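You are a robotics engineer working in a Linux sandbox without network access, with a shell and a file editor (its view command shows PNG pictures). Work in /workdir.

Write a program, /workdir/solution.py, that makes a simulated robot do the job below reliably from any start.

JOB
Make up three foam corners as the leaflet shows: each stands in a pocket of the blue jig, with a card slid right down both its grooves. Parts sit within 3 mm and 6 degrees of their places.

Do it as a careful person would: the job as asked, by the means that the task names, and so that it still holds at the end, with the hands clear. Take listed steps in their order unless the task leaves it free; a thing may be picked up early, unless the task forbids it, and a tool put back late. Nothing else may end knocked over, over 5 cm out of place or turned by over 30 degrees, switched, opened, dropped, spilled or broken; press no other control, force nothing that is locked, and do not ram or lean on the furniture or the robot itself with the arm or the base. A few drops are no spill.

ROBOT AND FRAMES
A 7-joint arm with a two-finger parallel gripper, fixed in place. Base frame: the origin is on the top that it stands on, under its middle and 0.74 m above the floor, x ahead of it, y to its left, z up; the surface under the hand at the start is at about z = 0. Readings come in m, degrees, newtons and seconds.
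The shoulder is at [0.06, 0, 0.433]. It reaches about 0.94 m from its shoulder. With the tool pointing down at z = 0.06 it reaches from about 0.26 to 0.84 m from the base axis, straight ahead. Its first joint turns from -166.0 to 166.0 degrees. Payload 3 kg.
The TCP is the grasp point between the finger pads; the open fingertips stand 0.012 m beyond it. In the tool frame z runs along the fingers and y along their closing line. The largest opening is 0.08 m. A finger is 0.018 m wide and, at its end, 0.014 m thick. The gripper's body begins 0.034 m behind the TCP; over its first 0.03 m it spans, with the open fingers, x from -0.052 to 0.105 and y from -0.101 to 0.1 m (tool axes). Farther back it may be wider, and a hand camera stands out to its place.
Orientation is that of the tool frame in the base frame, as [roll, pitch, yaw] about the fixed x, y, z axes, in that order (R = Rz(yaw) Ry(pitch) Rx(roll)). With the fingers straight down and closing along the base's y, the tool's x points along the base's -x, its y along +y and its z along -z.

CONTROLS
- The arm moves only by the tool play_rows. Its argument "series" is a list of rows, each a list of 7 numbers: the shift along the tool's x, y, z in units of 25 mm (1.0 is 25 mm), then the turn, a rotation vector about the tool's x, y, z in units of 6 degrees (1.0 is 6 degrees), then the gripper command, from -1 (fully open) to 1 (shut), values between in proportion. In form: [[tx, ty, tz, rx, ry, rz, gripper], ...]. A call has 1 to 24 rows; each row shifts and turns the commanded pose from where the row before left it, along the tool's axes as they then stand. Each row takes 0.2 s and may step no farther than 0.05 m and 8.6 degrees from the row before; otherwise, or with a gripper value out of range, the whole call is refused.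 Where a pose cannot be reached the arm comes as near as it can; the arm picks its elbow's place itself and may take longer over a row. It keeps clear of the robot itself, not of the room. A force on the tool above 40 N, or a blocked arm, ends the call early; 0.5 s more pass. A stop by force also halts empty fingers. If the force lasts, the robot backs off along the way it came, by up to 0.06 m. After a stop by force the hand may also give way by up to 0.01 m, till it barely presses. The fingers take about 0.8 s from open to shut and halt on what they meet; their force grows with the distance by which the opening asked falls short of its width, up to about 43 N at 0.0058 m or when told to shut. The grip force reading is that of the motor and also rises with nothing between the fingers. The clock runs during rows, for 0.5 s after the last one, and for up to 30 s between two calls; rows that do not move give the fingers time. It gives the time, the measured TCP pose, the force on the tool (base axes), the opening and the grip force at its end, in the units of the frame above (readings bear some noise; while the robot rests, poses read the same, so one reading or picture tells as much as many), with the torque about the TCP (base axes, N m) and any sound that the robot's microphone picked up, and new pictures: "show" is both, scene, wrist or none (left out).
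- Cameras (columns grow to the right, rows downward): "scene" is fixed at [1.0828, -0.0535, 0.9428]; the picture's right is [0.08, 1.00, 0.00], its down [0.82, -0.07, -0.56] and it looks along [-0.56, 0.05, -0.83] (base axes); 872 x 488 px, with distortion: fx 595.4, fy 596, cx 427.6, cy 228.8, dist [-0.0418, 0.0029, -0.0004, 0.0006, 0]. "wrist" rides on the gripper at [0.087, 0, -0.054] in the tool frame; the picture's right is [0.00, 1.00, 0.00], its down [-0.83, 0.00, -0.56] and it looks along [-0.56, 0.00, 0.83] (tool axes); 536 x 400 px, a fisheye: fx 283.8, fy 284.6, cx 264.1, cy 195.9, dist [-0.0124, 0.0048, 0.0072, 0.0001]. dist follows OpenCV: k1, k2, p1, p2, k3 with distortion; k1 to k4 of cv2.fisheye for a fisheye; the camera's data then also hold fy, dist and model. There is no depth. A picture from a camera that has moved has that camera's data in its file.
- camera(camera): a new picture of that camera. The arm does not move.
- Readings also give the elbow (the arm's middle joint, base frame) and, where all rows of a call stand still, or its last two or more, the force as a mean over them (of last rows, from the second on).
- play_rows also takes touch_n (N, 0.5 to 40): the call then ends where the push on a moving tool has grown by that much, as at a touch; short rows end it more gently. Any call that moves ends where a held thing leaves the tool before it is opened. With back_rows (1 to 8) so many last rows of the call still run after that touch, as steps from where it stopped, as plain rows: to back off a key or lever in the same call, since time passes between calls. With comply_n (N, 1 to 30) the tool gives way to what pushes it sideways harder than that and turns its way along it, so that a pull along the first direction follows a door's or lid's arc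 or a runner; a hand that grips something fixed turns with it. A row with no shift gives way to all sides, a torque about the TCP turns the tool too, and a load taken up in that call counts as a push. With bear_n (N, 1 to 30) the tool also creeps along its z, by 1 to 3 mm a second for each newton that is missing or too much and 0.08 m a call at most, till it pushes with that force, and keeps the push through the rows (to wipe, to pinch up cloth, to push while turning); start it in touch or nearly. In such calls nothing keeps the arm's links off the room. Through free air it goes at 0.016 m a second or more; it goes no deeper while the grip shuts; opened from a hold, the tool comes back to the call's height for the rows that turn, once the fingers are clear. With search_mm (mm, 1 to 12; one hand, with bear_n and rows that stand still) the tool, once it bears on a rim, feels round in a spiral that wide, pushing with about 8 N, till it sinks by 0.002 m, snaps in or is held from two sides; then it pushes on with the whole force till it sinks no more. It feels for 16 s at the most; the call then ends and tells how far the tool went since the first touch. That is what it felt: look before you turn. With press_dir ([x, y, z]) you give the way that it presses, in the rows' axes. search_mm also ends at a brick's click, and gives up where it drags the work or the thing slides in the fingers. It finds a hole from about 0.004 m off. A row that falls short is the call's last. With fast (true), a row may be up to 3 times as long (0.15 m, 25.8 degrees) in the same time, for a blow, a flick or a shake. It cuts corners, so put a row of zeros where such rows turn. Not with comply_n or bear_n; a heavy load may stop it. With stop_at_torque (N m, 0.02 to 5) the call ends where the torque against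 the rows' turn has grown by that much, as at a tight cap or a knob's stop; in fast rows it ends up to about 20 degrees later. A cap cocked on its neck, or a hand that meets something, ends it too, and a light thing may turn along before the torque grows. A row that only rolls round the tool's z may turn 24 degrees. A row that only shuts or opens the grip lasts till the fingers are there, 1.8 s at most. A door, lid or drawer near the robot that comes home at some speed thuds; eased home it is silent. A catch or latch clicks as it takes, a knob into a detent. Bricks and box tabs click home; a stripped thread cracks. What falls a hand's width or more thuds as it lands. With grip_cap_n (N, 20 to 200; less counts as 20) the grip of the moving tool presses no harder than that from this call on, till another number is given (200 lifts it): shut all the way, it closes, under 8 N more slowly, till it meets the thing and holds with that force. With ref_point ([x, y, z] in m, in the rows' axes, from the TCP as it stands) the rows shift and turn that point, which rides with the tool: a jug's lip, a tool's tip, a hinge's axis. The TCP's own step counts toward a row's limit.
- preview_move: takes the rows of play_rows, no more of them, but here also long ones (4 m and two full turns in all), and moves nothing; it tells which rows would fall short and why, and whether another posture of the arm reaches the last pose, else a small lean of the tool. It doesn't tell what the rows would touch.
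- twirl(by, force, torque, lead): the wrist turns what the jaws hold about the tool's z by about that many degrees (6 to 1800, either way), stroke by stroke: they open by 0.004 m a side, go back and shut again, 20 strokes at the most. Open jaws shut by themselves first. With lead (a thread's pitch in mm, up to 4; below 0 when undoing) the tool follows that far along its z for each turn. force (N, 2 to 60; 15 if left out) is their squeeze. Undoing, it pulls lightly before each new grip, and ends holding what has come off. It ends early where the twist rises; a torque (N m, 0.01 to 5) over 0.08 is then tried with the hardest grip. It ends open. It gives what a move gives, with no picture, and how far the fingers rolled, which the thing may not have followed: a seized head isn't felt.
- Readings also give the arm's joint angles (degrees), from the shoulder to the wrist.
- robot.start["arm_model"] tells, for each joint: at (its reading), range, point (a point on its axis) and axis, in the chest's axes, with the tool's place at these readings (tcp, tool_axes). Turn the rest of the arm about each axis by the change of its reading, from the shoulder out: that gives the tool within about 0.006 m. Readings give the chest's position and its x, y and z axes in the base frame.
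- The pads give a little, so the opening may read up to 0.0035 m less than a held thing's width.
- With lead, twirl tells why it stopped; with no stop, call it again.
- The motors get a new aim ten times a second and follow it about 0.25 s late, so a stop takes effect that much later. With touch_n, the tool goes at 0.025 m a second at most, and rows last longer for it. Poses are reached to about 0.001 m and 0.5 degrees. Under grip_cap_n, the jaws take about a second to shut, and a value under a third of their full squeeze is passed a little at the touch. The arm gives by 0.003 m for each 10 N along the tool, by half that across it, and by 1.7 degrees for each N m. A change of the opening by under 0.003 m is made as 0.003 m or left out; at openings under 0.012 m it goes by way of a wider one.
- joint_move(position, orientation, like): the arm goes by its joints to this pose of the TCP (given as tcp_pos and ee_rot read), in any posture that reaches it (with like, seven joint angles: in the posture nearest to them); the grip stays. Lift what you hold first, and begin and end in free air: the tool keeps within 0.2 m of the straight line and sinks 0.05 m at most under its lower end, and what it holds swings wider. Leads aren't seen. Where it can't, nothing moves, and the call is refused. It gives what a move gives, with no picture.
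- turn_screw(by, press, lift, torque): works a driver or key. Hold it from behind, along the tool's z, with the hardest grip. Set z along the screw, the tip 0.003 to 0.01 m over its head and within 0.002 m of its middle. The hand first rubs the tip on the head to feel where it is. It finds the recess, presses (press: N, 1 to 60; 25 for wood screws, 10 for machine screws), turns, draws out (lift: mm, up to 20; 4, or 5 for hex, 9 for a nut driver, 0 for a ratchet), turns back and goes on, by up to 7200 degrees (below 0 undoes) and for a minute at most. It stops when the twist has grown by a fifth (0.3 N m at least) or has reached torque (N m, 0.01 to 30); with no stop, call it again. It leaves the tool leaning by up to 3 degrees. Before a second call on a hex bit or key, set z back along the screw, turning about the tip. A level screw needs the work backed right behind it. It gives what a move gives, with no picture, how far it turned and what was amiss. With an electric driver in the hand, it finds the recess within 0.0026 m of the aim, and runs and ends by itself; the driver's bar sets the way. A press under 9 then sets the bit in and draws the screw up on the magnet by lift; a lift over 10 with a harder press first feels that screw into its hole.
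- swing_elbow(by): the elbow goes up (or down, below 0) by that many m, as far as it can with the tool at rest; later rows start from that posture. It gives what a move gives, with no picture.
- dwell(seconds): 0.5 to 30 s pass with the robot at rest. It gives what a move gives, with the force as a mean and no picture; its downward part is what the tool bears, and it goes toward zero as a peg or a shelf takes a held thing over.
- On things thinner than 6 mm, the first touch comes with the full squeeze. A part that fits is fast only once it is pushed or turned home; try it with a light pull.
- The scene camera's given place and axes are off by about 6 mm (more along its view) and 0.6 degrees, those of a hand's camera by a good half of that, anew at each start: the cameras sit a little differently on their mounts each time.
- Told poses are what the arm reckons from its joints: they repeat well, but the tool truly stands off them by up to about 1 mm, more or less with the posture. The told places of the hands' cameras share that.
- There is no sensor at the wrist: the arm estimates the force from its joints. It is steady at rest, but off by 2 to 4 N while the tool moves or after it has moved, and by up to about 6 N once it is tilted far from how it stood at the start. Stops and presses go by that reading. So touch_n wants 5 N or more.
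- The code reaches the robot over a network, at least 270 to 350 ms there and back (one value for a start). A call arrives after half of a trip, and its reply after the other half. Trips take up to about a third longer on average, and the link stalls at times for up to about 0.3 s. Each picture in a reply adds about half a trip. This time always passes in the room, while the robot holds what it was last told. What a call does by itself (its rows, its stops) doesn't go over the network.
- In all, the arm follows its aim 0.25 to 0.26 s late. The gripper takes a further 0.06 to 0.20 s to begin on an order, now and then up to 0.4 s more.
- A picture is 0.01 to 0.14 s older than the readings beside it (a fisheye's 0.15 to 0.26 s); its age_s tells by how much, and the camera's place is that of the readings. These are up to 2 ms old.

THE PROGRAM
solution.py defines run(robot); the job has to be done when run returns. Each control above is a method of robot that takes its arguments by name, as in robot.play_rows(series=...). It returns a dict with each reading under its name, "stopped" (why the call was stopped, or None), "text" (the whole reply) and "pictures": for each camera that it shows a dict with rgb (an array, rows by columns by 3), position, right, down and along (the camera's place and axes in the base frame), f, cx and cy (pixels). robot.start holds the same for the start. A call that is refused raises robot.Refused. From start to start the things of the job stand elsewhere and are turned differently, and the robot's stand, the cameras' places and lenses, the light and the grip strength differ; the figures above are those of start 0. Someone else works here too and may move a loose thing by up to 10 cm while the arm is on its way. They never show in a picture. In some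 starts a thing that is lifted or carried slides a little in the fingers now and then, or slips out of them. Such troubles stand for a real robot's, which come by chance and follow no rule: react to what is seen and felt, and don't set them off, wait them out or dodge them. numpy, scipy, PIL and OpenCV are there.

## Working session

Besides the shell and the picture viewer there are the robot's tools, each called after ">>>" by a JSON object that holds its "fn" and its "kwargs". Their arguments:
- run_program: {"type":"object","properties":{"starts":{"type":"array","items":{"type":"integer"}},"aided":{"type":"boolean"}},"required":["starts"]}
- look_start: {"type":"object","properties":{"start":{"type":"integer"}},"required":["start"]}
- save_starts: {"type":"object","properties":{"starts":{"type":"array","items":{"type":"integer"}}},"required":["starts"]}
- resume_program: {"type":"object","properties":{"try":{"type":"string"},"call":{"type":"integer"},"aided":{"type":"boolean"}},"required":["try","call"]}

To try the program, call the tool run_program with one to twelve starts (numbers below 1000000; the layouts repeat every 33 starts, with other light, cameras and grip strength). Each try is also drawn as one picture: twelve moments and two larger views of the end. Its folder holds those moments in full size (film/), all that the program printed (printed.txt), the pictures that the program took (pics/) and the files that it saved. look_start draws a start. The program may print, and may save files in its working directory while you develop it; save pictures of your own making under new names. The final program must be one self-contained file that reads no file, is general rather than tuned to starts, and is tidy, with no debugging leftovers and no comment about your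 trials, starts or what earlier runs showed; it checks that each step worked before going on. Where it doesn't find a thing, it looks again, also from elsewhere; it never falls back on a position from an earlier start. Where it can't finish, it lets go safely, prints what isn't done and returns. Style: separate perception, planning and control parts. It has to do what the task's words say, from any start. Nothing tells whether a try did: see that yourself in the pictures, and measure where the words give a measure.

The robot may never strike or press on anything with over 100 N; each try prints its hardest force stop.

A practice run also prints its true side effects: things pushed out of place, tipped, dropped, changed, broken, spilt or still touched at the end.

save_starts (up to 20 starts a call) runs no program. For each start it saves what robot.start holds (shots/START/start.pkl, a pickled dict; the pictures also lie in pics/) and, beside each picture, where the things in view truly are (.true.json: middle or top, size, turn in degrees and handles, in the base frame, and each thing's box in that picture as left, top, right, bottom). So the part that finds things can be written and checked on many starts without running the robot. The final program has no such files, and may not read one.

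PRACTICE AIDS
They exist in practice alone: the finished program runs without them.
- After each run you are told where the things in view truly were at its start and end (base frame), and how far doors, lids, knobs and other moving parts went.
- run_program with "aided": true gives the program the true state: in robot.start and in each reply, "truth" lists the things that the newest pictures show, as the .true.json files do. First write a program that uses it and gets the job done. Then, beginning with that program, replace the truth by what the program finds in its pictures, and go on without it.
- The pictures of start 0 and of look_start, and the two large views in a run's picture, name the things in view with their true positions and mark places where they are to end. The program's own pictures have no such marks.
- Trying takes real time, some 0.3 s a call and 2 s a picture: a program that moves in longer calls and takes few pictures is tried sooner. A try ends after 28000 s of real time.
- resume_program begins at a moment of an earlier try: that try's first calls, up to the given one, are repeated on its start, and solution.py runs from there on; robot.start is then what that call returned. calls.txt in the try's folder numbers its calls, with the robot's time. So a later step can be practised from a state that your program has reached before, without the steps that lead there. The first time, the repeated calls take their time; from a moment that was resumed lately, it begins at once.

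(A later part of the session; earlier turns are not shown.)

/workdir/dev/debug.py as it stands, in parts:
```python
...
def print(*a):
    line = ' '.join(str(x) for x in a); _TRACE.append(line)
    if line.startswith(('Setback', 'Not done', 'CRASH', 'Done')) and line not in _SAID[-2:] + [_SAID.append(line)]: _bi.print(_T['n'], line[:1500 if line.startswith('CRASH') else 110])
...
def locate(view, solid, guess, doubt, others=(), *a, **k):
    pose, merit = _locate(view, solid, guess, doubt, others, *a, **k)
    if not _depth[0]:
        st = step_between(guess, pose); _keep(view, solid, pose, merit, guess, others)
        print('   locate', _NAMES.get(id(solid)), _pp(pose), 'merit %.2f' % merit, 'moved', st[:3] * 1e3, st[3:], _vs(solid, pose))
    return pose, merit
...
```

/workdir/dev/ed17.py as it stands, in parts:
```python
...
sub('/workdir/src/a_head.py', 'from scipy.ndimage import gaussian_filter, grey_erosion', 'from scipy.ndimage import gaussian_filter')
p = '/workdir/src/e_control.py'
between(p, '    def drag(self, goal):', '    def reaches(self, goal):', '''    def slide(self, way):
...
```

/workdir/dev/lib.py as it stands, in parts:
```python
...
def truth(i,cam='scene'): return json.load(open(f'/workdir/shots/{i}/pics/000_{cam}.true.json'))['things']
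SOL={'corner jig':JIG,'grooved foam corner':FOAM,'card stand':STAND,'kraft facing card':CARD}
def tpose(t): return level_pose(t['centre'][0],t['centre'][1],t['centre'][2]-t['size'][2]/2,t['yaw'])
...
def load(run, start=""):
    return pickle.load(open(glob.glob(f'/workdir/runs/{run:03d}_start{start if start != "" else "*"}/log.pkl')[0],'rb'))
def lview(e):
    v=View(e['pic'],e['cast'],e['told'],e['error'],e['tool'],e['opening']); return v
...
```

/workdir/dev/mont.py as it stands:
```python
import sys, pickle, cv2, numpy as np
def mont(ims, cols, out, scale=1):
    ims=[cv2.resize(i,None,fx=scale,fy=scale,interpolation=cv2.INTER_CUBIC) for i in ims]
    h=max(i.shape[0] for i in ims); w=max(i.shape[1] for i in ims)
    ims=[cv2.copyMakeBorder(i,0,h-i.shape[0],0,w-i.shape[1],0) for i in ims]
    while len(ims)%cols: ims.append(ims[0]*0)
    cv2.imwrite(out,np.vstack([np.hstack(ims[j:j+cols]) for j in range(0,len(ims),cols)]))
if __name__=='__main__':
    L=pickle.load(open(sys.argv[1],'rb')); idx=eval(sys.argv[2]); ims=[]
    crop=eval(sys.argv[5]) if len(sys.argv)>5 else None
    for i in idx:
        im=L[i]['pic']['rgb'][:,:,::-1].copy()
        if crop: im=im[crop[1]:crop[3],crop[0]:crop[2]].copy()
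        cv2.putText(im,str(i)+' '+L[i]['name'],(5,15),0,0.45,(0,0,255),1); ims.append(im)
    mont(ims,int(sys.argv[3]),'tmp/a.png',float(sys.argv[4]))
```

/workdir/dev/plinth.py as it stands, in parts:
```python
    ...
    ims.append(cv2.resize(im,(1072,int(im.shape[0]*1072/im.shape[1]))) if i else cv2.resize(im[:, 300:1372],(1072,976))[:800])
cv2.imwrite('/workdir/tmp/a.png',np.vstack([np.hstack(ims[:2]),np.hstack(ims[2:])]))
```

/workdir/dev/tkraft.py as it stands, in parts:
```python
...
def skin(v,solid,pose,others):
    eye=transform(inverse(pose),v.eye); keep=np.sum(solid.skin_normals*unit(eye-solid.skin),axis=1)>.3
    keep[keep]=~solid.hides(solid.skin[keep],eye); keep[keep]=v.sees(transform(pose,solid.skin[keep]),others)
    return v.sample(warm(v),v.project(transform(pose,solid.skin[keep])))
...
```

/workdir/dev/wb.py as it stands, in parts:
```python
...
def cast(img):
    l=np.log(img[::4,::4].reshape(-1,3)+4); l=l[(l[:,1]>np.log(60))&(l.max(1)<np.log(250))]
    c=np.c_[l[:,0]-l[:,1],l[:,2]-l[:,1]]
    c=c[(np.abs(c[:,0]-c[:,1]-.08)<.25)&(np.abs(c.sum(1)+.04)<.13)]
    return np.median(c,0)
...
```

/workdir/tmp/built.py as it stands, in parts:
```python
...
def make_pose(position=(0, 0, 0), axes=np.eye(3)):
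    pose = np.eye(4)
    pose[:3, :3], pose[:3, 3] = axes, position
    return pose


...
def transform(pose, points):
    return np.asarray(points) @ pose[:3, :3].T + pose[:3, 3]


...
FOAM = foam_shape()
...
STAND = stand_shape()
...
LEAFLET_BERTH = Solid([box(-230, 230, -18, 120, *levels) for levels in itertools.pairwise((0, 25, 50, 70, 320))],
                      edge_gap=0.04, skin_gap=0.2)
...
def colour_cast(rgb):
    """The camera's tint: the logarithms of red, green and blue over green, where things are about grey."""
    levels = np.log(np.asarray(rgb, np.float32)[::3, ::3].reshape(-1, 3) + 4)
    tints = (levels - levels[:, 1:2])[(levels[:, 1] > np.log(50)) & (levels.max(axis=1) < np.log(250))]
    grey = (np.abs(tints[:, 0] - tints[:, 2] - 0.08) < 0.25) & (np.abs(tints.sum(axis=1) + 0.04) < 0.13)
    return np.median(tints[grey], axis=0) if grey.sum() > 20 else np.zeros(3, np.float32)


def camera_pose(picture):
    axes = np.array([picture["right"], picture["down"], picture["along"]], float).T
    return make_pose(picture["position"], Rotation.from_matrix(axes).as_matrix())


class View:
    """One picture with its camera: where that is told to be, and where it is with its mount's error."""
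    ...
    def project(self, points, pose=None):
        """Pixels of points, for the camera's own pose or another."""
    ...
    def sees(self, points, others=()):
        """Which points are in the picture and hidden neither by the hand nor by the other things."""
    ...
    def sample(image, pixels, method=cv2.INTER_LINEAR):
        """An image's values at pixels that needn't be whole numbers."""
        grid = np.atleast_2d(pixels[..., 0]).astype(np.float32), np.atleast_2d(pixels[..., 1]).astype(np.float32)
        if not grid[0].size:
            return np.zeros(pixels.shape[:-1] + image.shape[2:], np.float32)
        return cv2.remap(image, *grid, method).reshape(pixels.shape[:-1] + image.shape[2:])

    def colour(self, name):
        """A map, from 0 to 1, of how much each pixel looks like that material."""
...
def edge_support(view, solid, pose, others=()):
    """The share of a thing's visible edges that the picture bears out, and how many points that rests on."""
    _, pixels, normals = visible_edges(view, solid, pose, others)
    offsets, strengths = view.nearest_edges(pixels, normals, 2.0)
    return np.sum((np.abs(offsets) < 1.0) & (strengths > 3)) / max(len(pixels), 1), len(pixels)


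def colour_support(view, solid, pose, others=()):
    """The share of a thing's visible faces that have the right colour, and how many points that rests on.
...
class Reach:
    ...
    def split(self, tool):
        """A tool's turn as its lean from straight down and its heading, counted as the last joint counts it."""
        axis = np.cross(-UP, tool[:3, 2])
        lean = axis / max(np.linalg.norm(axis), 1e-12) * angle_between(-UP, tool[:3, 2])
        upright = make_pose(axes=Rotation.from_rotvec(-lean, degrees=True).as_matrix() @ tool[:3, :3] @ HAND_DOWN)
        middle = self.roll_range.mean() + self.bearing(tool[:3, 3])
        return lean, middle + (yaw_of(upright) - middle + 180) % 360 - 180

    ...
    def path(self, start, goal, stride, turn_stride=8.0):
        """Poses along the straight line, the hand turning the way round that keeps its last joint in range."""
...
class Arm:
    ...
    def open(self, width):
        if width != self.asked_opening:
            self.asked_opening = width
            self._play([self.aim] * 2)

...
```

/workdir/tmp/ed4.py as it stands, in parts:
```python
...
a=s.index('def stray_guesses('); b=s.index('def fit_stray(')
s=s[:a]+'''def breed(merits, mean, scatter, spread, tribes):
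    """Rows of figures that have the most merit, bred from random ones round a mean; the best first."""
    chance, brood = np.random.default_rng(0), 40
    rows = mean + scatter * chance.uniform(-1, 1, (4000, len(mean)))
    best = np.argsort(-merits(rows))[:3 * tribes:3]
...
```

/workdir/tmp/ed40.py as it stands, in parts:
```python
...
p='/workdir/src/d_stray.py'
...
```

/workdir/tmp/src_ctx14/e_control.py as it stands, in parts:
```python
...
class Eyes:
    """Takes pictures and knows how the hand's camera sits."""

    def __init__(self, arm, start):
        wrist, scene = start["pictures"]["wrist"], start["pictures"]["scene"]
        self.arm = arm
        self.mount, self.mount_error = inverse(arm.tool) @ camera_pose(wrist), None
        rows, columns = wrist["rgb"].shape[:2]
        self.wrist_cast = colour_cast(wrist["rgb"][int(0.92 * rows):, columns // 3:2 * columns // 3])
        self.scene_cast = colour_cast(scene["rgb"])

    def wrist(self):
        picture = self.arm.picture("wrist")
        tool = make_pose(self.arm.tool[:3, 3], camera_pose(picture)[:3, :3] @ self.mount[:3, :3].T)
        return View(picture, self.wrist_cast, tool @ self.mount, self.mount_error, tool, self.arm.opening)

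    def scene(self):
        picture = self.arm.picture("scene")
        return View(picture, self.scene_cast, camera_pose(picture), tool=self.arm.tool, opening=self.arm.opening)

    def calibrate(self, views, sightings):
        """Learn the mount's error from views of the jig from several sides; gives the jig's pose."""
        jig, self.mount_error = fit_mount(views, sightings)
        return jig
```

```bash
cd /workdir; grep -E "VIEW|find|locate|stray|Done|Setback|OFFSET" runs/064_start130/trace.txt | awk '/VIEW 36 /{p=1} /VIEW 40 /{p=0} p' | cut -c1-150; grep -E "VIEW|find|locate|stray|Done|Setback|OFFSET" runs/064_start130/trace.txt | awk '/VIEW [0-9] /{p=1} /VIEW 8 /{p=0} p' | grep foam | cut -c1-150; cat > tmp/t7.py <<'EOF'
exec(open('/workdir/dev/lib.py').read())
L = load(64, 130)
for f in L[50]['fits'][:1]: print([(n, (p[:3, 3] * 1e3).round().tolist()) for n, p in f['others']])
EOF
python3 tmp/t7.py
```

```text
   VIEW 36 wrist
   locate corner jig (379.7 317.5 -0.4 y-92.9 t0.1) merit 0.93 moved [-0.2 -0.1 -0.4] [0. 0. 0.]  err [ 0.7  0.5 -0.4] 0.1
   locate grooved foam corner (375.7 314.6 13.6 y-92.1 t0.0) merit 0.79 moved [-0.2  0.4  0. ] [ 0.  -0.   0.5]  err [ 0.7  0.5 -0.4] -0.1
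   locate grooved foam corner (375.7 314.6 13.6 y-92.1 t0.0) merit 0.79 moved [-0.2  0.4  0. ] [ 0.  -0.   0.5]  err [ 0.7  0.5 -0.4] -0.1
   OFFSET 1 [ 0.  -0.7  0. ] [ 0.  -0.   0.8] {0: -1, 1: -1}
   VIEW 37 wrist
   find grooved foam corner (654.9 286.0 4.5 y90.5 t2.5) merit 0.47  err [ -85.3 -150.2    0.5] -74.5 0.9s
   find grooved foam corner (737.6 419.2 4.7 y173.4 t2.5) merit 0.44  err [ -2.4 -17.7   0.6] 8.4 0.9s
   VIEW 38 wrist
   find grooved foam corner (932.1 -74.3 4.7 y-21.9 t0.3) merit 0.49  err [ 194.3 -510.5    0.7] -6.9 2.2s
   find grooved foam corner (179.5 353.4 5.9 y-91.1 t2.7) merit 0.48  err [-193.4   40.4   -8.2] 0.9 2.2s
   find grooved foam corner (604.2 219.5 5.0 y90.2 t0.6) merit 0.46  err [228.8 -94.9  -9. ] 2.2 2.2s
   VIEW 39 wrist
   find grooved foam corner (1016.7 -163.4 4.9 y90.4 t0.3) merit 0.31  err [ 278.8 -599.1    0.9] -74.6 1.2s
   find grooved foam corner (813.3 226.8 6.2 y-176.0 t0.1) merit 0.98  err [5.3 1.7 0.2] 0.0 1.7s
   find grooved foam corner (687.1 228.7 6.2 y-88.0 t0.1) merit 0.92  err [5.2 1.6 0.2] 0.0 1.7s
   find grooved foam corner (745.2 441.4 7.7 y165.3 t1.7) merit 0.79  err [6.1 6.4 3.7] 0.3 1.7s
   find grooved foam corner (-151.5 282.6 5.4 y94.9 t1.0) merit 0.34  err [-833.6   56.5   -0.6] 2.9 1.7s
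   find grooved foam corner (810.3 225.8 6.0 y-175.5 t0.7) merit 0.93  err [1.7 0.8 0. ] 0.5 0.7s
   find grooved foam corner (683.2 227.5 5.8 y-87.5 t0.3) merit 0.87  err [ 1.   0.3 -0.2] 0.5 0.7s
   locate grooved foam corner (681.8 227.0 56.9 y-88.5 t0.3) merit 0.75 moved [-1.3  0.1 -0.8] [-0.1 -0.1 -0.6]  err [ 0.9  0.2 -0.1] -0.5
   locate grooved foam corner (382.5 426.8 56.2 y-92.6 t0.5) merit 0.82 moved [-0.1  0.1 -1.3] [ 0.2 -0.5  0.4]  err [ 0.4  1.2 -1.8] -0.6
   locate grooved foam corner (382.3 426.3 37.7 y-92.6 t0.3) merit 0.83 moved [-0.   0.  -0.2] [ 0.  -0.1  0. ]  err [ 0.5  1.5 -2.3] -0.6
   locate grooved foam corner (382.1 427.1 12.8 y-93.0 t0.0) merit 0.82 moved [-0.   0.   0.1] [0.  0.1 0. ]  err [ 1.1  2.  -2.2] 0.0
   locate grooved foam corner (382.4 426.8 13.7 y-93.0 t0.1) merit 0.87 moved [0.2 0.3 0.1] [0. 0. 0.]  err [ 0.3  0.9 -0.3] 0.0
   locate grooved foam corner (382.1 426.3 13.8 y-93.0 t0.0) merit 0.87 moved [ 0.6 -0.2  0.1] [-0.1  0.  -0.1]  err [ 0.1  0.3 -0.2] -0.0
   locate grooved foam corner (382.1 426.2 13.8 y-93.0 t0.1) merit 0.90 moved [ 0.   0.  -0.1] [-0.1 -0.   0. ]  err [ 0.2  0.3 -0.2] 0.0
   locate grooved foam corner (382.1 427.8 13.7 y-92.8 t0.1) merit 0.84 moved [-1.6 -0.1  0.1] [-0.  -0.   0.2]  err [ 1.1 -0.2 -0.3] 0.2
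   locate grooved foam corner (382.1 427.9 13.8 y-93.0 t0.2) merit 0.92 moved [-0.1 -0.1  0.1] [-0.1  0.2 -0.2]  err [ 1.1 -0.2 -0.2] 0.0
   locate grooved foam corner (381.9 427.6 13.7 y-92.9 t0.3) merit 0.95 moved [ 0.4 -0.1 -0.1] [-0.2  0.   0.1]  err [ 1.1 -0.6 -0.3] 0.1
   locate grooved foam corner (381.9 427.5 13.7 y-92.5 t0.1) merit 0.79 moved [ 0.1 -0.1  0. ] [-0.  -0.   0.3]  err [ 0.8  0.5 -0.3] 0.5
   locate grooved foam corner (381.9 427.5 13.7 y-92.5 t0.1) merit 0.79 moved [ 0.1 -0.1  0. ] [-0.  -0.   0.4]  err [ 0.8  0.5 -0.3] 0.5
   find grooved foam corner (736.7 431.3 5.4 y164.9 t5.1) merit 0.94  err [-1.5 -0.2  1.2] -0.1 1.4s
   find grooved foam corner (808.5 225.1 6.4 y-175.7 t0.1) merit 0.94  err [0.4 0.1 0.4] 0.3 1.4s
   find grooved foam corner (668.0 246.4 5.1 y90.2 t4.1) merit 0.54  err [-142.7   23.8   -1. ] 86.2 1.4s
   locate grooved foam corner (808.5 225.0 6.1 y-175.7 t0.2) merit 0.84 moved [-0.1  0.1 -0.3] [-0.1  0.  -0. ]  err [ 0.4 -0.1  0.1] 0.3
   locate grooved foam corner (808.6 224.3 57.6 y-175.9 t0.6) merit 0.78 moved [-0.1  0.4 -0.4] [ 0.1 -0.5 -0.4]  err [ 1.1 -0.5 -0.4] -0.9
   locate grooved foam corner (377.0 314.1 57.7 y-93.0 t0.4) merit 0.78 moved [-0.1  0.  -0.6] [ 0.1 -0.1  0.1]  err [ 1.   1.4 -1.3] 0.0
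   locate grooved foam corner (377.0 315.1 36.3 y-92.9 t0.3) merit 0.81 moved [ 0.  -0.  -0.4] [ 0.  -0.2  0.1]  err [ 0.7  1.2 -1.7] 0.1
   locate grooved foam corner (375.7 314.1 13.1 y-92.9 t0.3) merit 0.81 moved [ 0.4 -0.1  0.2] [-0.  -0.3  0. ]  err [ 0.9  1.3 -1.9] 0.1
   locate grooved foam corner (376.0 314.1 13.8 y-92.9 t0.1) merit 0.88 moved [-0.   0.3  0.1] [ 0.  -0.  -0.1]  err [ 1.   0.1 -0.2] 0.1
   locate grooved foam corner (375.9 313.7 13.7 y-92.9 t0.0) merit 0.93 moved [ 0.4 -0.2 -0. ] [-0.1 -0.   0. ]  err [ 0.9 -0.3 -0.3] 0.1
   locate grooved foam corner (375.8 313.6 14.0 y-92.8 t0.0) merit 0.94 moved [ 0.1 -0.1  0.2] [-0.  -0.   0.1]  err [ 0.8 -0.4 -0. ] 0.2
   locate grooved foam corner (375.5 314.9 13.7 y-92.8 t0.1) merit 0.82 moved [-1.3 -0.3  0.1] [ 0. -0.  0.]  err [ 0.5 -0.1 -0.3] 0.2
   locate grooved foam corner (375.8 314.8 13.9 y-92.7 t0.2) merit 0.89 moved [0.1 0.2 0.2] [-0.1  0.2  0.1]  err [ 0.8 -0.4 -0.1] 0.3
   locate grooved foam corner (375.3 314.4 13.8 y-92.7 t0.3) merit 0.98 moved [ 0.4 -0.4 -0.1] [-0.2 -0.1  0. ]  err [ 0.5 -0.7 -0.2] 0.3
   locate grooved foam corner (375.7 314.6 13.6 y-92.1 t0.0) merit 0.79 moved [-0.2  0.4  0. ] [ 0.  -0.   0.5]  err [ 0.7  0.5 -0.4] -0.1
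   locate grooved foam corner (375.7 314.6 13.6 y-92.1 t0.0) merit 0.79 moved [-0.2  0.4  0. ] [ 0.  -0.   0.5]  err [ 0.7  0.5 -0.4] -0.1
   find grooved foam corner (654.9 286.0 4.5 y90.5 t2.5) merit 0.47  err [ -85.3 -150.2    0.5] -74.5 0.9s
   find grooved foam corner (737.6 419.2 4.7 y173.4 t2.5) merit 0.44  err [ -2.4 -17.7   0.6] 8.4 0.9s
   find grooved foam corner (932.1 -74.3 4.7 y-21.9 t0.3) merit 0.49  err [ 194.3 -510.5    0.7] -6.9 2.2s
   find grooved foam corner (179.5 353.4 5.9 y-91.1 t2.7) merit 0.48  err [-193.4   40.4   -8.2] 0.9 2.2s
   find grooved foam corner (604.2 219.5 5.0 y90.2 t0.6) merit 0.46  err [228.8 -94.9  -9. ] 2.2 2.2s
   find grooved foam corner (1016.7 -163.4 4.9 y90.4 t0.3) merit 0.31  err [ 278.8 -599.1    0.9] -74.6 1.2s
   find grooved foam corner (112.8 359.1 5.1 y-0.9 t0.7) merit 0.51  err [-262.6   44.7   -8.9] -88.9 1.2s
   find grooved foam corner (745.4 441.8 7.8 y165.3 t1.7) merit 0.78  err [6.2 6.5 3.8] 0.3 3.4s
   find grooved foam corner (-151.4 281.8 4.9 y95.5 t1.9) merit 0.35  err [-527.6  -31.    -9.1] 7.5 3.4s
   find grooved foam corner (737.2 430.8 4.8 y165.0 t5.1) merit 0.91  err [-0.7 -0.8  0.6] -0.0 0.9s
   locate grooved foam corner (738.4 431.4 4.1 y165.2 t5.5) merit 0.88 moved [-1.  -0.9 -0.7] [0.4 0.3 0.2]  err [ 0.3  0.2 -0.2] 0.2
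   locate grooved foam corner (738.8 430.9 60.5 y164.8 t5.2) merit 0.77 moved [ 0.8 -0.1 -0.9] [-0.1 -1.  -0.3]  err [ 2.4 -1.5 -1.7] -0.2
   locate grooved foam corner (634.4 371.3 60.7 y164.8 t5.2) merit 0.77 moved [-0.1  0.   0. ] [-0.  0. -0.]  err [ 1.9 -1.1 -1.5] -0.2
   locate grooved foam corner (370.5 201.7 125.6 y-92.8 t0.1) merit 0.78 moved [-0.1  0.2 -0.4] [ 0.2 -0.1  0.1]  err [ 0.6  1.7 -1.4] 0.2
   locate grooved foam corner (369.0 201.8 37.9 y-93.2 t0.2) merit 0.81 moved [ 0.1 -0.   0.2] [-0.  -0.1  0. ]  err [ 0.2  1.8 -1.1] -0.2
   locate grooved foam corner (369.4 201.5 13.8 y-93.1 t0.2) merit 0.80 moved [ 0.1 -0.  -0.1] [-0.  -0.1  0.1]  err [ 0.6  1.6 -2.2] -0.1
   locate grooved foam corner (369.7 201.0 13.3 y-92.8 t0.1) merit 0.88 moved [0.5 0.3 0.3] [-0.  -0.   0.3]  err [ 0.7 -0.1 -0.7] 0.2
   locate grooved foam corner (369.8 201.1 13.2 y-92.9 t0.1) merit 0.84 moved [-0.2  0.1  0.3] [-0. -0. -0.]  err [ 0.8  0.1 -0.8] 0.1
   locate grooved foam corner (369.7 201.0 13.3 y-92.9 t0.1) merit 0.86 moved [ 0.1 -0.1  0.3] [-0. -0. -0.]  err [ 0.7 -0.  -0.7] 0.1
   locate grooved foam corner (369.9 200.7 13.4 y-92.9 t0.1) merit 0.86 moved [0.3 0.2 0.2] [-0. -0. -0.]  err [ 0.8 -0.3 -0.6] 0.1
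   locate grooved foam corner (369.5 201.0 13.6 y-93.0 t0.0) merit 0.85 moved [-0.3 -0.4  0.1] [-0. -0. -0.]  err [ 0.5 -0.  -0.4] 0.0
   locate grooved foam corner (369.8 200.8 13.6 y-92.9 t0.1) merit 0.86 moved [0.2 0.3 0.1] [-0.  0.  0.]  err [ 0.7 -0.2 -0.4] 0.1
   locate grooved foam corner (369.4 200.4 14.1 y-93.0 t0.1) merit 0.89 moved [ 0.5 -0.4  0.5] [-0.1 -0.  -0.1]  err [ 0.5 -0.6  0.1] -0.0
   locate grooved foam corner (370.9 202.0 13.4 y-92.6 t0.1) merit 0.87 moved [ 0.4 -0.2  0.3] [-0.  -0.   0.2]  err [ 0.9 -0.1 -0.6] 0.4
   locate grooved foam corner (381.9 427.7 13.6 y-92.5 t0.0) merit 0.80 moved [-0.2 -0.   0.1] [0.  0.  0.1]  err [ 0.8  0.7 -0.4] 0.5
   locate grooved foam corner (381.9 427.7 13.6 y-92.5 t0.0) merit 0.80 moved [-0.2 -0.   0.1] [0.  0.  0.1]  err [ 0.8  0.7 -0.4] 0.5
   locate grooved foam corner (375.9 314.7 13.5 y-92.1 t0.1) merit 0.77 moved [-0.1  0.2  0.1] [ 0. -0.  0.]  err [ 0.9  0.6 -0.5] -0.1
   locate grooved foam corner (375.9 314.7 13.5 y-92.1 t0.1) merit 0.78 moved [-0.1  0.2  0.1] [ 0. -0.  0.]  err [ 0.9  0.6 -0.5] -0.1
   locate grooved foam corner (370.8 202.3 13.3 y-92.6 t0.1) merit 0.87 moved [-0.3 -0.1  0.3] [-0.  -0.   0.1]  err [ 0.7  0.2 -0.7] 0.4
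   locate grooved foam corner (370.8 202.3 13.3 y-92.6 t0.1) merit 0.87 moved [-0.1  0.   0.3] [-0.  -0.  -0.1]  err [ 0.8  0.3 -0.7] 0.4
   locate grooved foam corner (371.0 202.2 13.3 y-92.7 t0.1) merit 0.86 moved [0.1 0.2 0.3] [-0. -0. -0.]  err [ 1.   0.2 -0.7] 0.3
   locate grooved foam corner (370.8 202.4 13.3 y-92.6 t0.1) merit 0.86 moved [-0.1 -0.3  0.3] [-0.  -0.   0.1]  err [ 0.7  0.3 -0.7] 0.4
   locate grooved foam corner (370.7 202.2 13.3 y-92.6 t0.1) merit 0.88 moved [ 0.2 -0.1  0.3] [-0. -0. -0.]  err [ 0.6  0.1 -0.7] 0.4
   locate grooved foam corner (370.8 202.2 13.3 y-92.6 t0.1) merit 0.85 moved [-0.1  0.1  0.3] [-0. -0.  0.]  err [ 0.7  0.2 -0.7] 0.4
[('corner jig', [380.0, 318.0, -1.0]), ('grooved foam corner', [382.0, 427.0, 14.0]), ('grooved foam corner', [376.0, 315.0, 14.0]), ('grooved foam corner', [370.0, 201.0, 13.0]), ('kraft facing card', [371.0, 451.0, 32.0]), ('kraft facing card', [398.0, 302.0, 32.0]), ('kraft facing card', [365.0, 338.0, 32.0]), ('kraft facing card', [404.0, 415.0, 32.0]), (None, [442.0, 53.0, 8.0]), ('kraft facing card', [83.0, 314.0, 6.0]), ('kraft facing card', [167.0, 315.0, 6.0])]
```

```bash
cd /workdir; cat > tmp/t7.py <<'EOF'
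exec(open('/workdir/dev/lib.py').read())
L = load(64, 130); print('cast', L[50]['cast'], L[0]['cast'])
for i, e in enumerate(L[:52]):
    for f in e['fits'][:3]:
        if f['name'] == 'card stand' and e['cam'] == 'wrist':
            v = lview(e); o = [(SOL[n] if n else LEAFLET_BERTH, p) for n, p in f['others']]
            pts = transform(f['pose'], STAND.skin[(STAND.skin_normals[:, 2] > .9) & (STAND.skin[:, 2] < .01)]); px = v.project(pts[v.sees(pts, o)])
            rgb = np.median(v.sample(v.image, px), axis=0); r, g, b = np.log(rgb + 4) - v.cast
            print(i, e['name'], 'merit %.2f' % f['merit'], 'edge %.2f' % edge_support(v, STAND, f['pose'], o)[0], 'colour %.2f' % colour_support(v, STAND, f['pose'], o)[0], rgb.round(), 'warm %.3f green %.3f' % (r - b, g - r)); break
e = L[50]; v = lview(e)
cv2.imwrite('/workdir/tmp/a.png', np.hstack([e['pic']['rgb'][..., ::-1], cv2.cvtColor(np.uint8(v.colour('wood') * 255), cv2.COLOR_GRAY2BGR), cv2.imread('/workdir/runs/064_start130/pics/000_wrist.png')]))
EOF
python3 tmp/t7.py
```

```text
cast [ 0.02  0.   -0.11] [-0.06  0.   -0.01]
6 look_at merit 0.84 edge 0.84 colour 0.76 [193. 178. 136.] warm 0.202 green -0.055
14 pick_card merit 0.80 edge 0.80 colour 0.83 [190. 174. 129.] warm 0.244 green -0.067
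18 pick_card merit 0.79 edge 0.79 colour 0.85 [190. 175. 130.] warm 0.235 green -0.062
29 pick_card merit 0.78 edge 0.78 colour 0.72 [197. 182. 139.] warm 0.203 green -0.055
33 pick_card merit 0.67 edge 0.81 colour 0.63 [210. 195. 151.] warm 0.188 green -0.050
50 pick_card merit 0.43 edge 0.75 colour 0.53 [196. 184. 143.] warm 0.168 green -0.039
```

View /workdir/tmp/a.png

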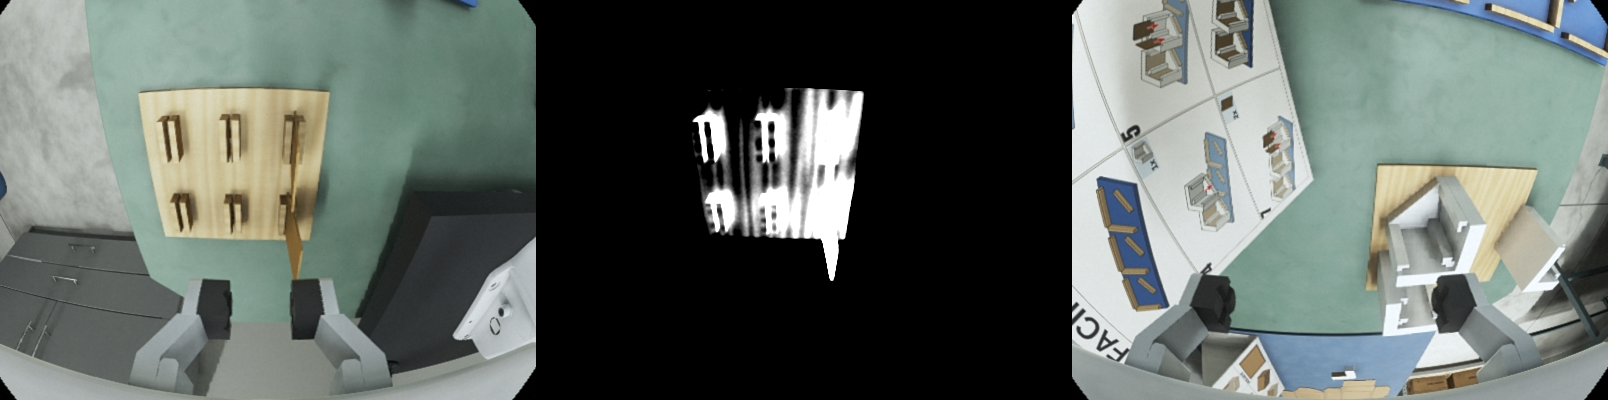

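```bash
cd /workdir; cat > dev/tcast.py <<'EOF'
exec(open('/workdir/dev/lib.py').read())
latest = {}
for d in sorted(glob.glob('/workdir/runs/0[3-6]*_start*/log.pkl')):
    if os.path.getsize(d) > 1.5e7: latest[int(d.split('start')[1].split('/')[0])] = d
out = {}
for st, d in latest.items():
    L = pickle.load(open(d, 'rb')); W = [e for e in L if e['cam'] == 'wrist']
    if 'told' not in W[0]: continue
    f0 = os.path.dirname(d) + '/pics/000_wrist.png'
    if not os.path.exists(f0): continue
    pics = [cv2.imread(f0)[..., ::-1]] + [e['pic']['rgb'] for e in W[:25]]
    palm = [colour_cast(p[368:, 178:357]) for p in pics]; whole = [colour_cast(p) for p in pics]
    table = []
    for p in pics:
        lv = np.log(np.float32(p[:300:3, ::3]).reshape(-1, 3) + 4); t = lv - lv[:, 1:2]; k = (t[:, 0] < -0.12) & (t[:, 2] < 0.02) & (lv[:, 1] > np.log(70))
        table.append(np.median(t[k], axis=0) if k.sum() > 300 else np.full(3, np.nan))
    ref = {'card stand': [], 'grooved foam corner': [], 'corner jig': []}
    for e in W:
        for f in e['fits'][:1]:
            if f['name'] in ref and f['merit'] > 0.4 and f.get('guess') is not None and len(ref[f['name']]) < 8:
                S = SOL[f['name']]; v = lview(e); o = [(SOL[n] if n else LEAFLET_BERTH, p) for n, p in f.get('others', [])] + [(S, f['pose'])] * 0
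                k = (S.skin_normals[:, 2] > .9) & ((S.skin[:, 2] < .015) if S is not FOAM else (S.skin[:, 2] > .095))
                pts = transform(f['pose'], S.skin[k]); px = v.project(pts[v.sees(pts, o)])
                if len(px) > 20:
                    lv = np.log(np.median(v.sample(v.image, px), axis=0) + 4); ref[f['name']].append([lv[0] - lv[1], np.exp(lv[1]), lv[2] - lv[1]])
    out[st] = dict(palm=np.array(palm), whole=np.array(whole), table=np.array(table), ref={k: np.array(a) for k, a in ref.items()}, d=d)
pickle.dump(out, open('/workdir/tmp/cast.pkl', 'wb')); print(len(out), sorted(out))
EOF
python3 dev/tcast.py; cat > tmp/t8.py <<'EOF'
import pickle, numpy as np
np.set_printoptions(precision=3, suppress=True, linewidth=170)
D = pickle.load(open('/workdir/tmp/cast.pkl', 'rb')); S = [s for s in D if len(D[s]['ref']['card stand']) > 2]
E = {'none': lambda d: np.zeros(3), 'palm0': lambda d: d['palm'][0], 'palm6': lambda d: np.median(d['palm'][:6], 0), 'palm25': lambda d: np.median(d['palm'], 0),
     'whole0': lambda d: d['whole'][0], 'whole6': lambda d: np.median(d['whole'][:6], 0), 'whole25': lambda d: np.median(d['whole'], 0),
     'table0': lambda d: d['table'][0], 'table6': lambda d: np.nanmedian(d['table'][:6], 0)}
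for name in ('card stand', 'grooved foam corner', 'corner jig'):
    print(name)
    for k, f in E.items():
        a = np.array([np.median(D[s]['ref'][name], 0) - f(D[s]) for s in S if len(D[s]['ref'][name])]); w = a[:, 0] - a[:, 2]; g = -a[:, 0]
        print('  %8s warm %.3f sd %.3f [%.3f %.3f]  green %.3f sd %.3f [%.3f %.3f]' % (k, np.nanmean(w), np.nanstd(w), np.nanmin(w), np.nanmax(w), np.nanmean(g), np.nanstd(g), np.nanmin(g), np.nanmax(g)))
EOF
python3 tmp/t8.py
```

```text
40 [1, 2, 5, 8, 9, 10, 11, 12, 14, 17, 18, 19, 20, 21, 22, 23, 24, 25, 26, 27, 28, 29, 30, 31, 32, 36, 100, 101, 103, 104, 105, 106, 107, 108, 109, 110, 111, 112, 121, 130]
card stand
      none warm 0.459 sd 0.066 [0.311 0.613]  green -0.133 sd 0.028 [-0.214 -0.067]
     palm0 warm 0.372 sd 0.051 [0.181 0.447]  green -0.117 sd 0.018 [-0.144 -0.045]
     palm6 warm 0.389 sd 0.036 [0.321 0.446]  green -0.124 sd 0.013 [-0.145 -0.094]
    palm25 warm 0.388 sd 0.040 [0.314 0.451]  green -0.128 sd 0.014 [-0.155 -0.093]
    whole0 warm 0.382 sd 0.037 [0.305 0.440]  green -0.117 sd 0.013 [-0.142 -0.088]
    whole6 warm 0.383 sd 0.036 [0.308 0.437]  green -0.119 sd 0.012 [-0.143 -0.087]
   whole25 warm 0.383 sd 0.037 [0.305 0.444]  green -0.120 sd 0.013 [-0.146 -0.087]
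    table0 warm 0.481 sd 0.039 [0.394 0.544]  green -0.281 sd 0.021 [-0.316 -0.240]
    table6 warm 0.480 sd 0.039 [0.389 0.545]  green -0.282 sd 0.020 [-0.315 -0.239]
grooved foam corner
      none warm 0.046 sd 0.042 [-0.051 0.133]  green -0.005 sd 0.023 [-0.061 0.050]
     palm0 warm -0.040 sd 0.030 [-0.155 0.032]  green 0.011 sd 0.014 [-0.010 0.062]
     palm6 warm -0.024 sd 0.022 [-0.071 0.028]  green 0.003 sd 0.010 [-0.017 0.024]
    palm25 warm -0.024 sd 0.022 [-0.087 0.016]  green -0.001 sd 0.006 [-0.010 0.013]
    whole0 warm -0.030 sd 0.019 [-0.070 0.010]  green 0.010 sd 0.006 [-0.003 0.025]
    whole6 warm -0.029 sd 0.019 [-0.076 0.007]  green 0.008 sd 0.006 [-0.007 0.020]
   whole25 warm -0.030 sd 0.020 [-0.083 0.011]  green 0.007 sd 0.006 [-0.007 0.022]
    table0 warm 0.070 sd 0.027 [-0.007 0.120]  green -0.154 sd 0.013 [-0.174 -0.118]
    table6 warm 0.069 sd 0.026 [-0.012 0.119]  green -0.155 sd 0.012 [-0.174 -0.121]
corner jig
      none warm -0.551 sd 0.099 [-0.746 -0.362]  green 0.254 sd 0.044 [0.175 0.355]
     palm0 warm -0.638 sd 0.082 [-0.784 -0.472]  green 0.270 sd 0.034 [0.201 0.345]
     palm6 warm -0.621 sd 0.079 [-0.756 -0.475]  green 0.263 sd 0.032 [0.202 0.329]
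    palm25 warm -0.622 sd 0.077 [-0.745 -0.489]  green 0.259 sd 0.031 [0.202 0.314]
    whole0 warm -0.628 sd 0.079 [-0.760 -0.473]  green 0.270 sd 0.033 [0.208 0.331]
    whole6 warm -0.627 sd 0.079 [-0.766 -0.480]  green 0.268 sd 0.032 [0.209 0.331]
   whole25 warm -0.627 sd 0.077 [-0.763 -0.487]  green 0.267 sd 0.032 [0.209 0.329]
    table0 warm -0.530 sd 0.078 [-0.687 -0.411]  green 0.106 sd 0.035 [0.049 0.188]
    table6 warm -0.530 sd 0.077 [-0.681 -0.416]  green 0.105 sd 0.034 [0.052 0.181]/workdir/tmp/t8.py:6: RuntimeWarning: All-NaN slice encountered
  'table0': lambda d: d['table'][0], 'table6': lambda d: np.nanmedian(d['table'][:6], 0)}
```

```bash
cd /workdir; cat > tmp/ed41.py <<'EOF'
p='/workdir/src/e_control.py'
s=open(p).read()
old=s[s.index('        rows, columns = wrist["rgb"].shape[:2]'):s.index('    def scene(self):')]
new='''        self.wrist_casts, self.scene_cast = [colour_cast(wrist["rgb"])], colour_cast(scene["rgb"])

    def wrist(self):
        picture = self.arm.picture("wrist")
        self.wrist_casts.append(colour_cast(picture["rgb"]))
        tool = make_pose(self.arm.tool[:3, 3], camera_pose(picture)[:3, :3] @ self.mount[:3, :3].T)
        cast = np.median(self.wrist_casts, axis=0)
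        return View(picture, cast, tool @ self.mount, self.mount_error, tool, self.arm.opening)

'''
s=s.replace(old,new).replace('"""Takes pictures and knows how the hand\'s camera sits."""','"""Takes pictures, and learns how the hand\'s camera sits and how it tints them."""')
open(p,'w').write(s)
EOF
python3 tmp/ed41.py; dev/build.sh final; python3 - <<'EOF'
import glob, json, cv2, numpy as np, sys
sys.path.insert(0,'dev'); from mont import mont
fs = sorted(glob.glob('runs/063_start125/pics/*_wrist.png')); sel = []
for f in fs:
    j = json.load(open(f.replace('.png', '.json'))); p = np.array(j['position']); a = np.array(j['along']); hit = p - a * p[2] / a[2]
    if np.linalg.norm(hit[:2] - [0.315, 0.327]) < 0.1 and int(f.split('/')[-1][:3]) > 60: sel.append(f)
print([s.split('/')[-1][:3] for s in sel]); ims = []
for f in sel[:12]:
    im = cv2.imread(f); cv2.putText(im, f.split('/')[-1][:3], (4, 16), 0, .6, (0, 255, 255), 2); ims.append(cv2.resize(im, None, fx=.8, fy=.8))
mont(ims, 4, 'tmp/a.png')
EOF
```

```text
2903 solution.py
['190', '192', '196', '225', '229', '232', '281', '286', '293', '298', '306', '311', '318', '324', '331', '336', '344', '349', '385', '387', '392', '397', '399', '404', '410', '412', '417', '422', '424', '429', '435', '437', '442', '447', '449', '454']
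```

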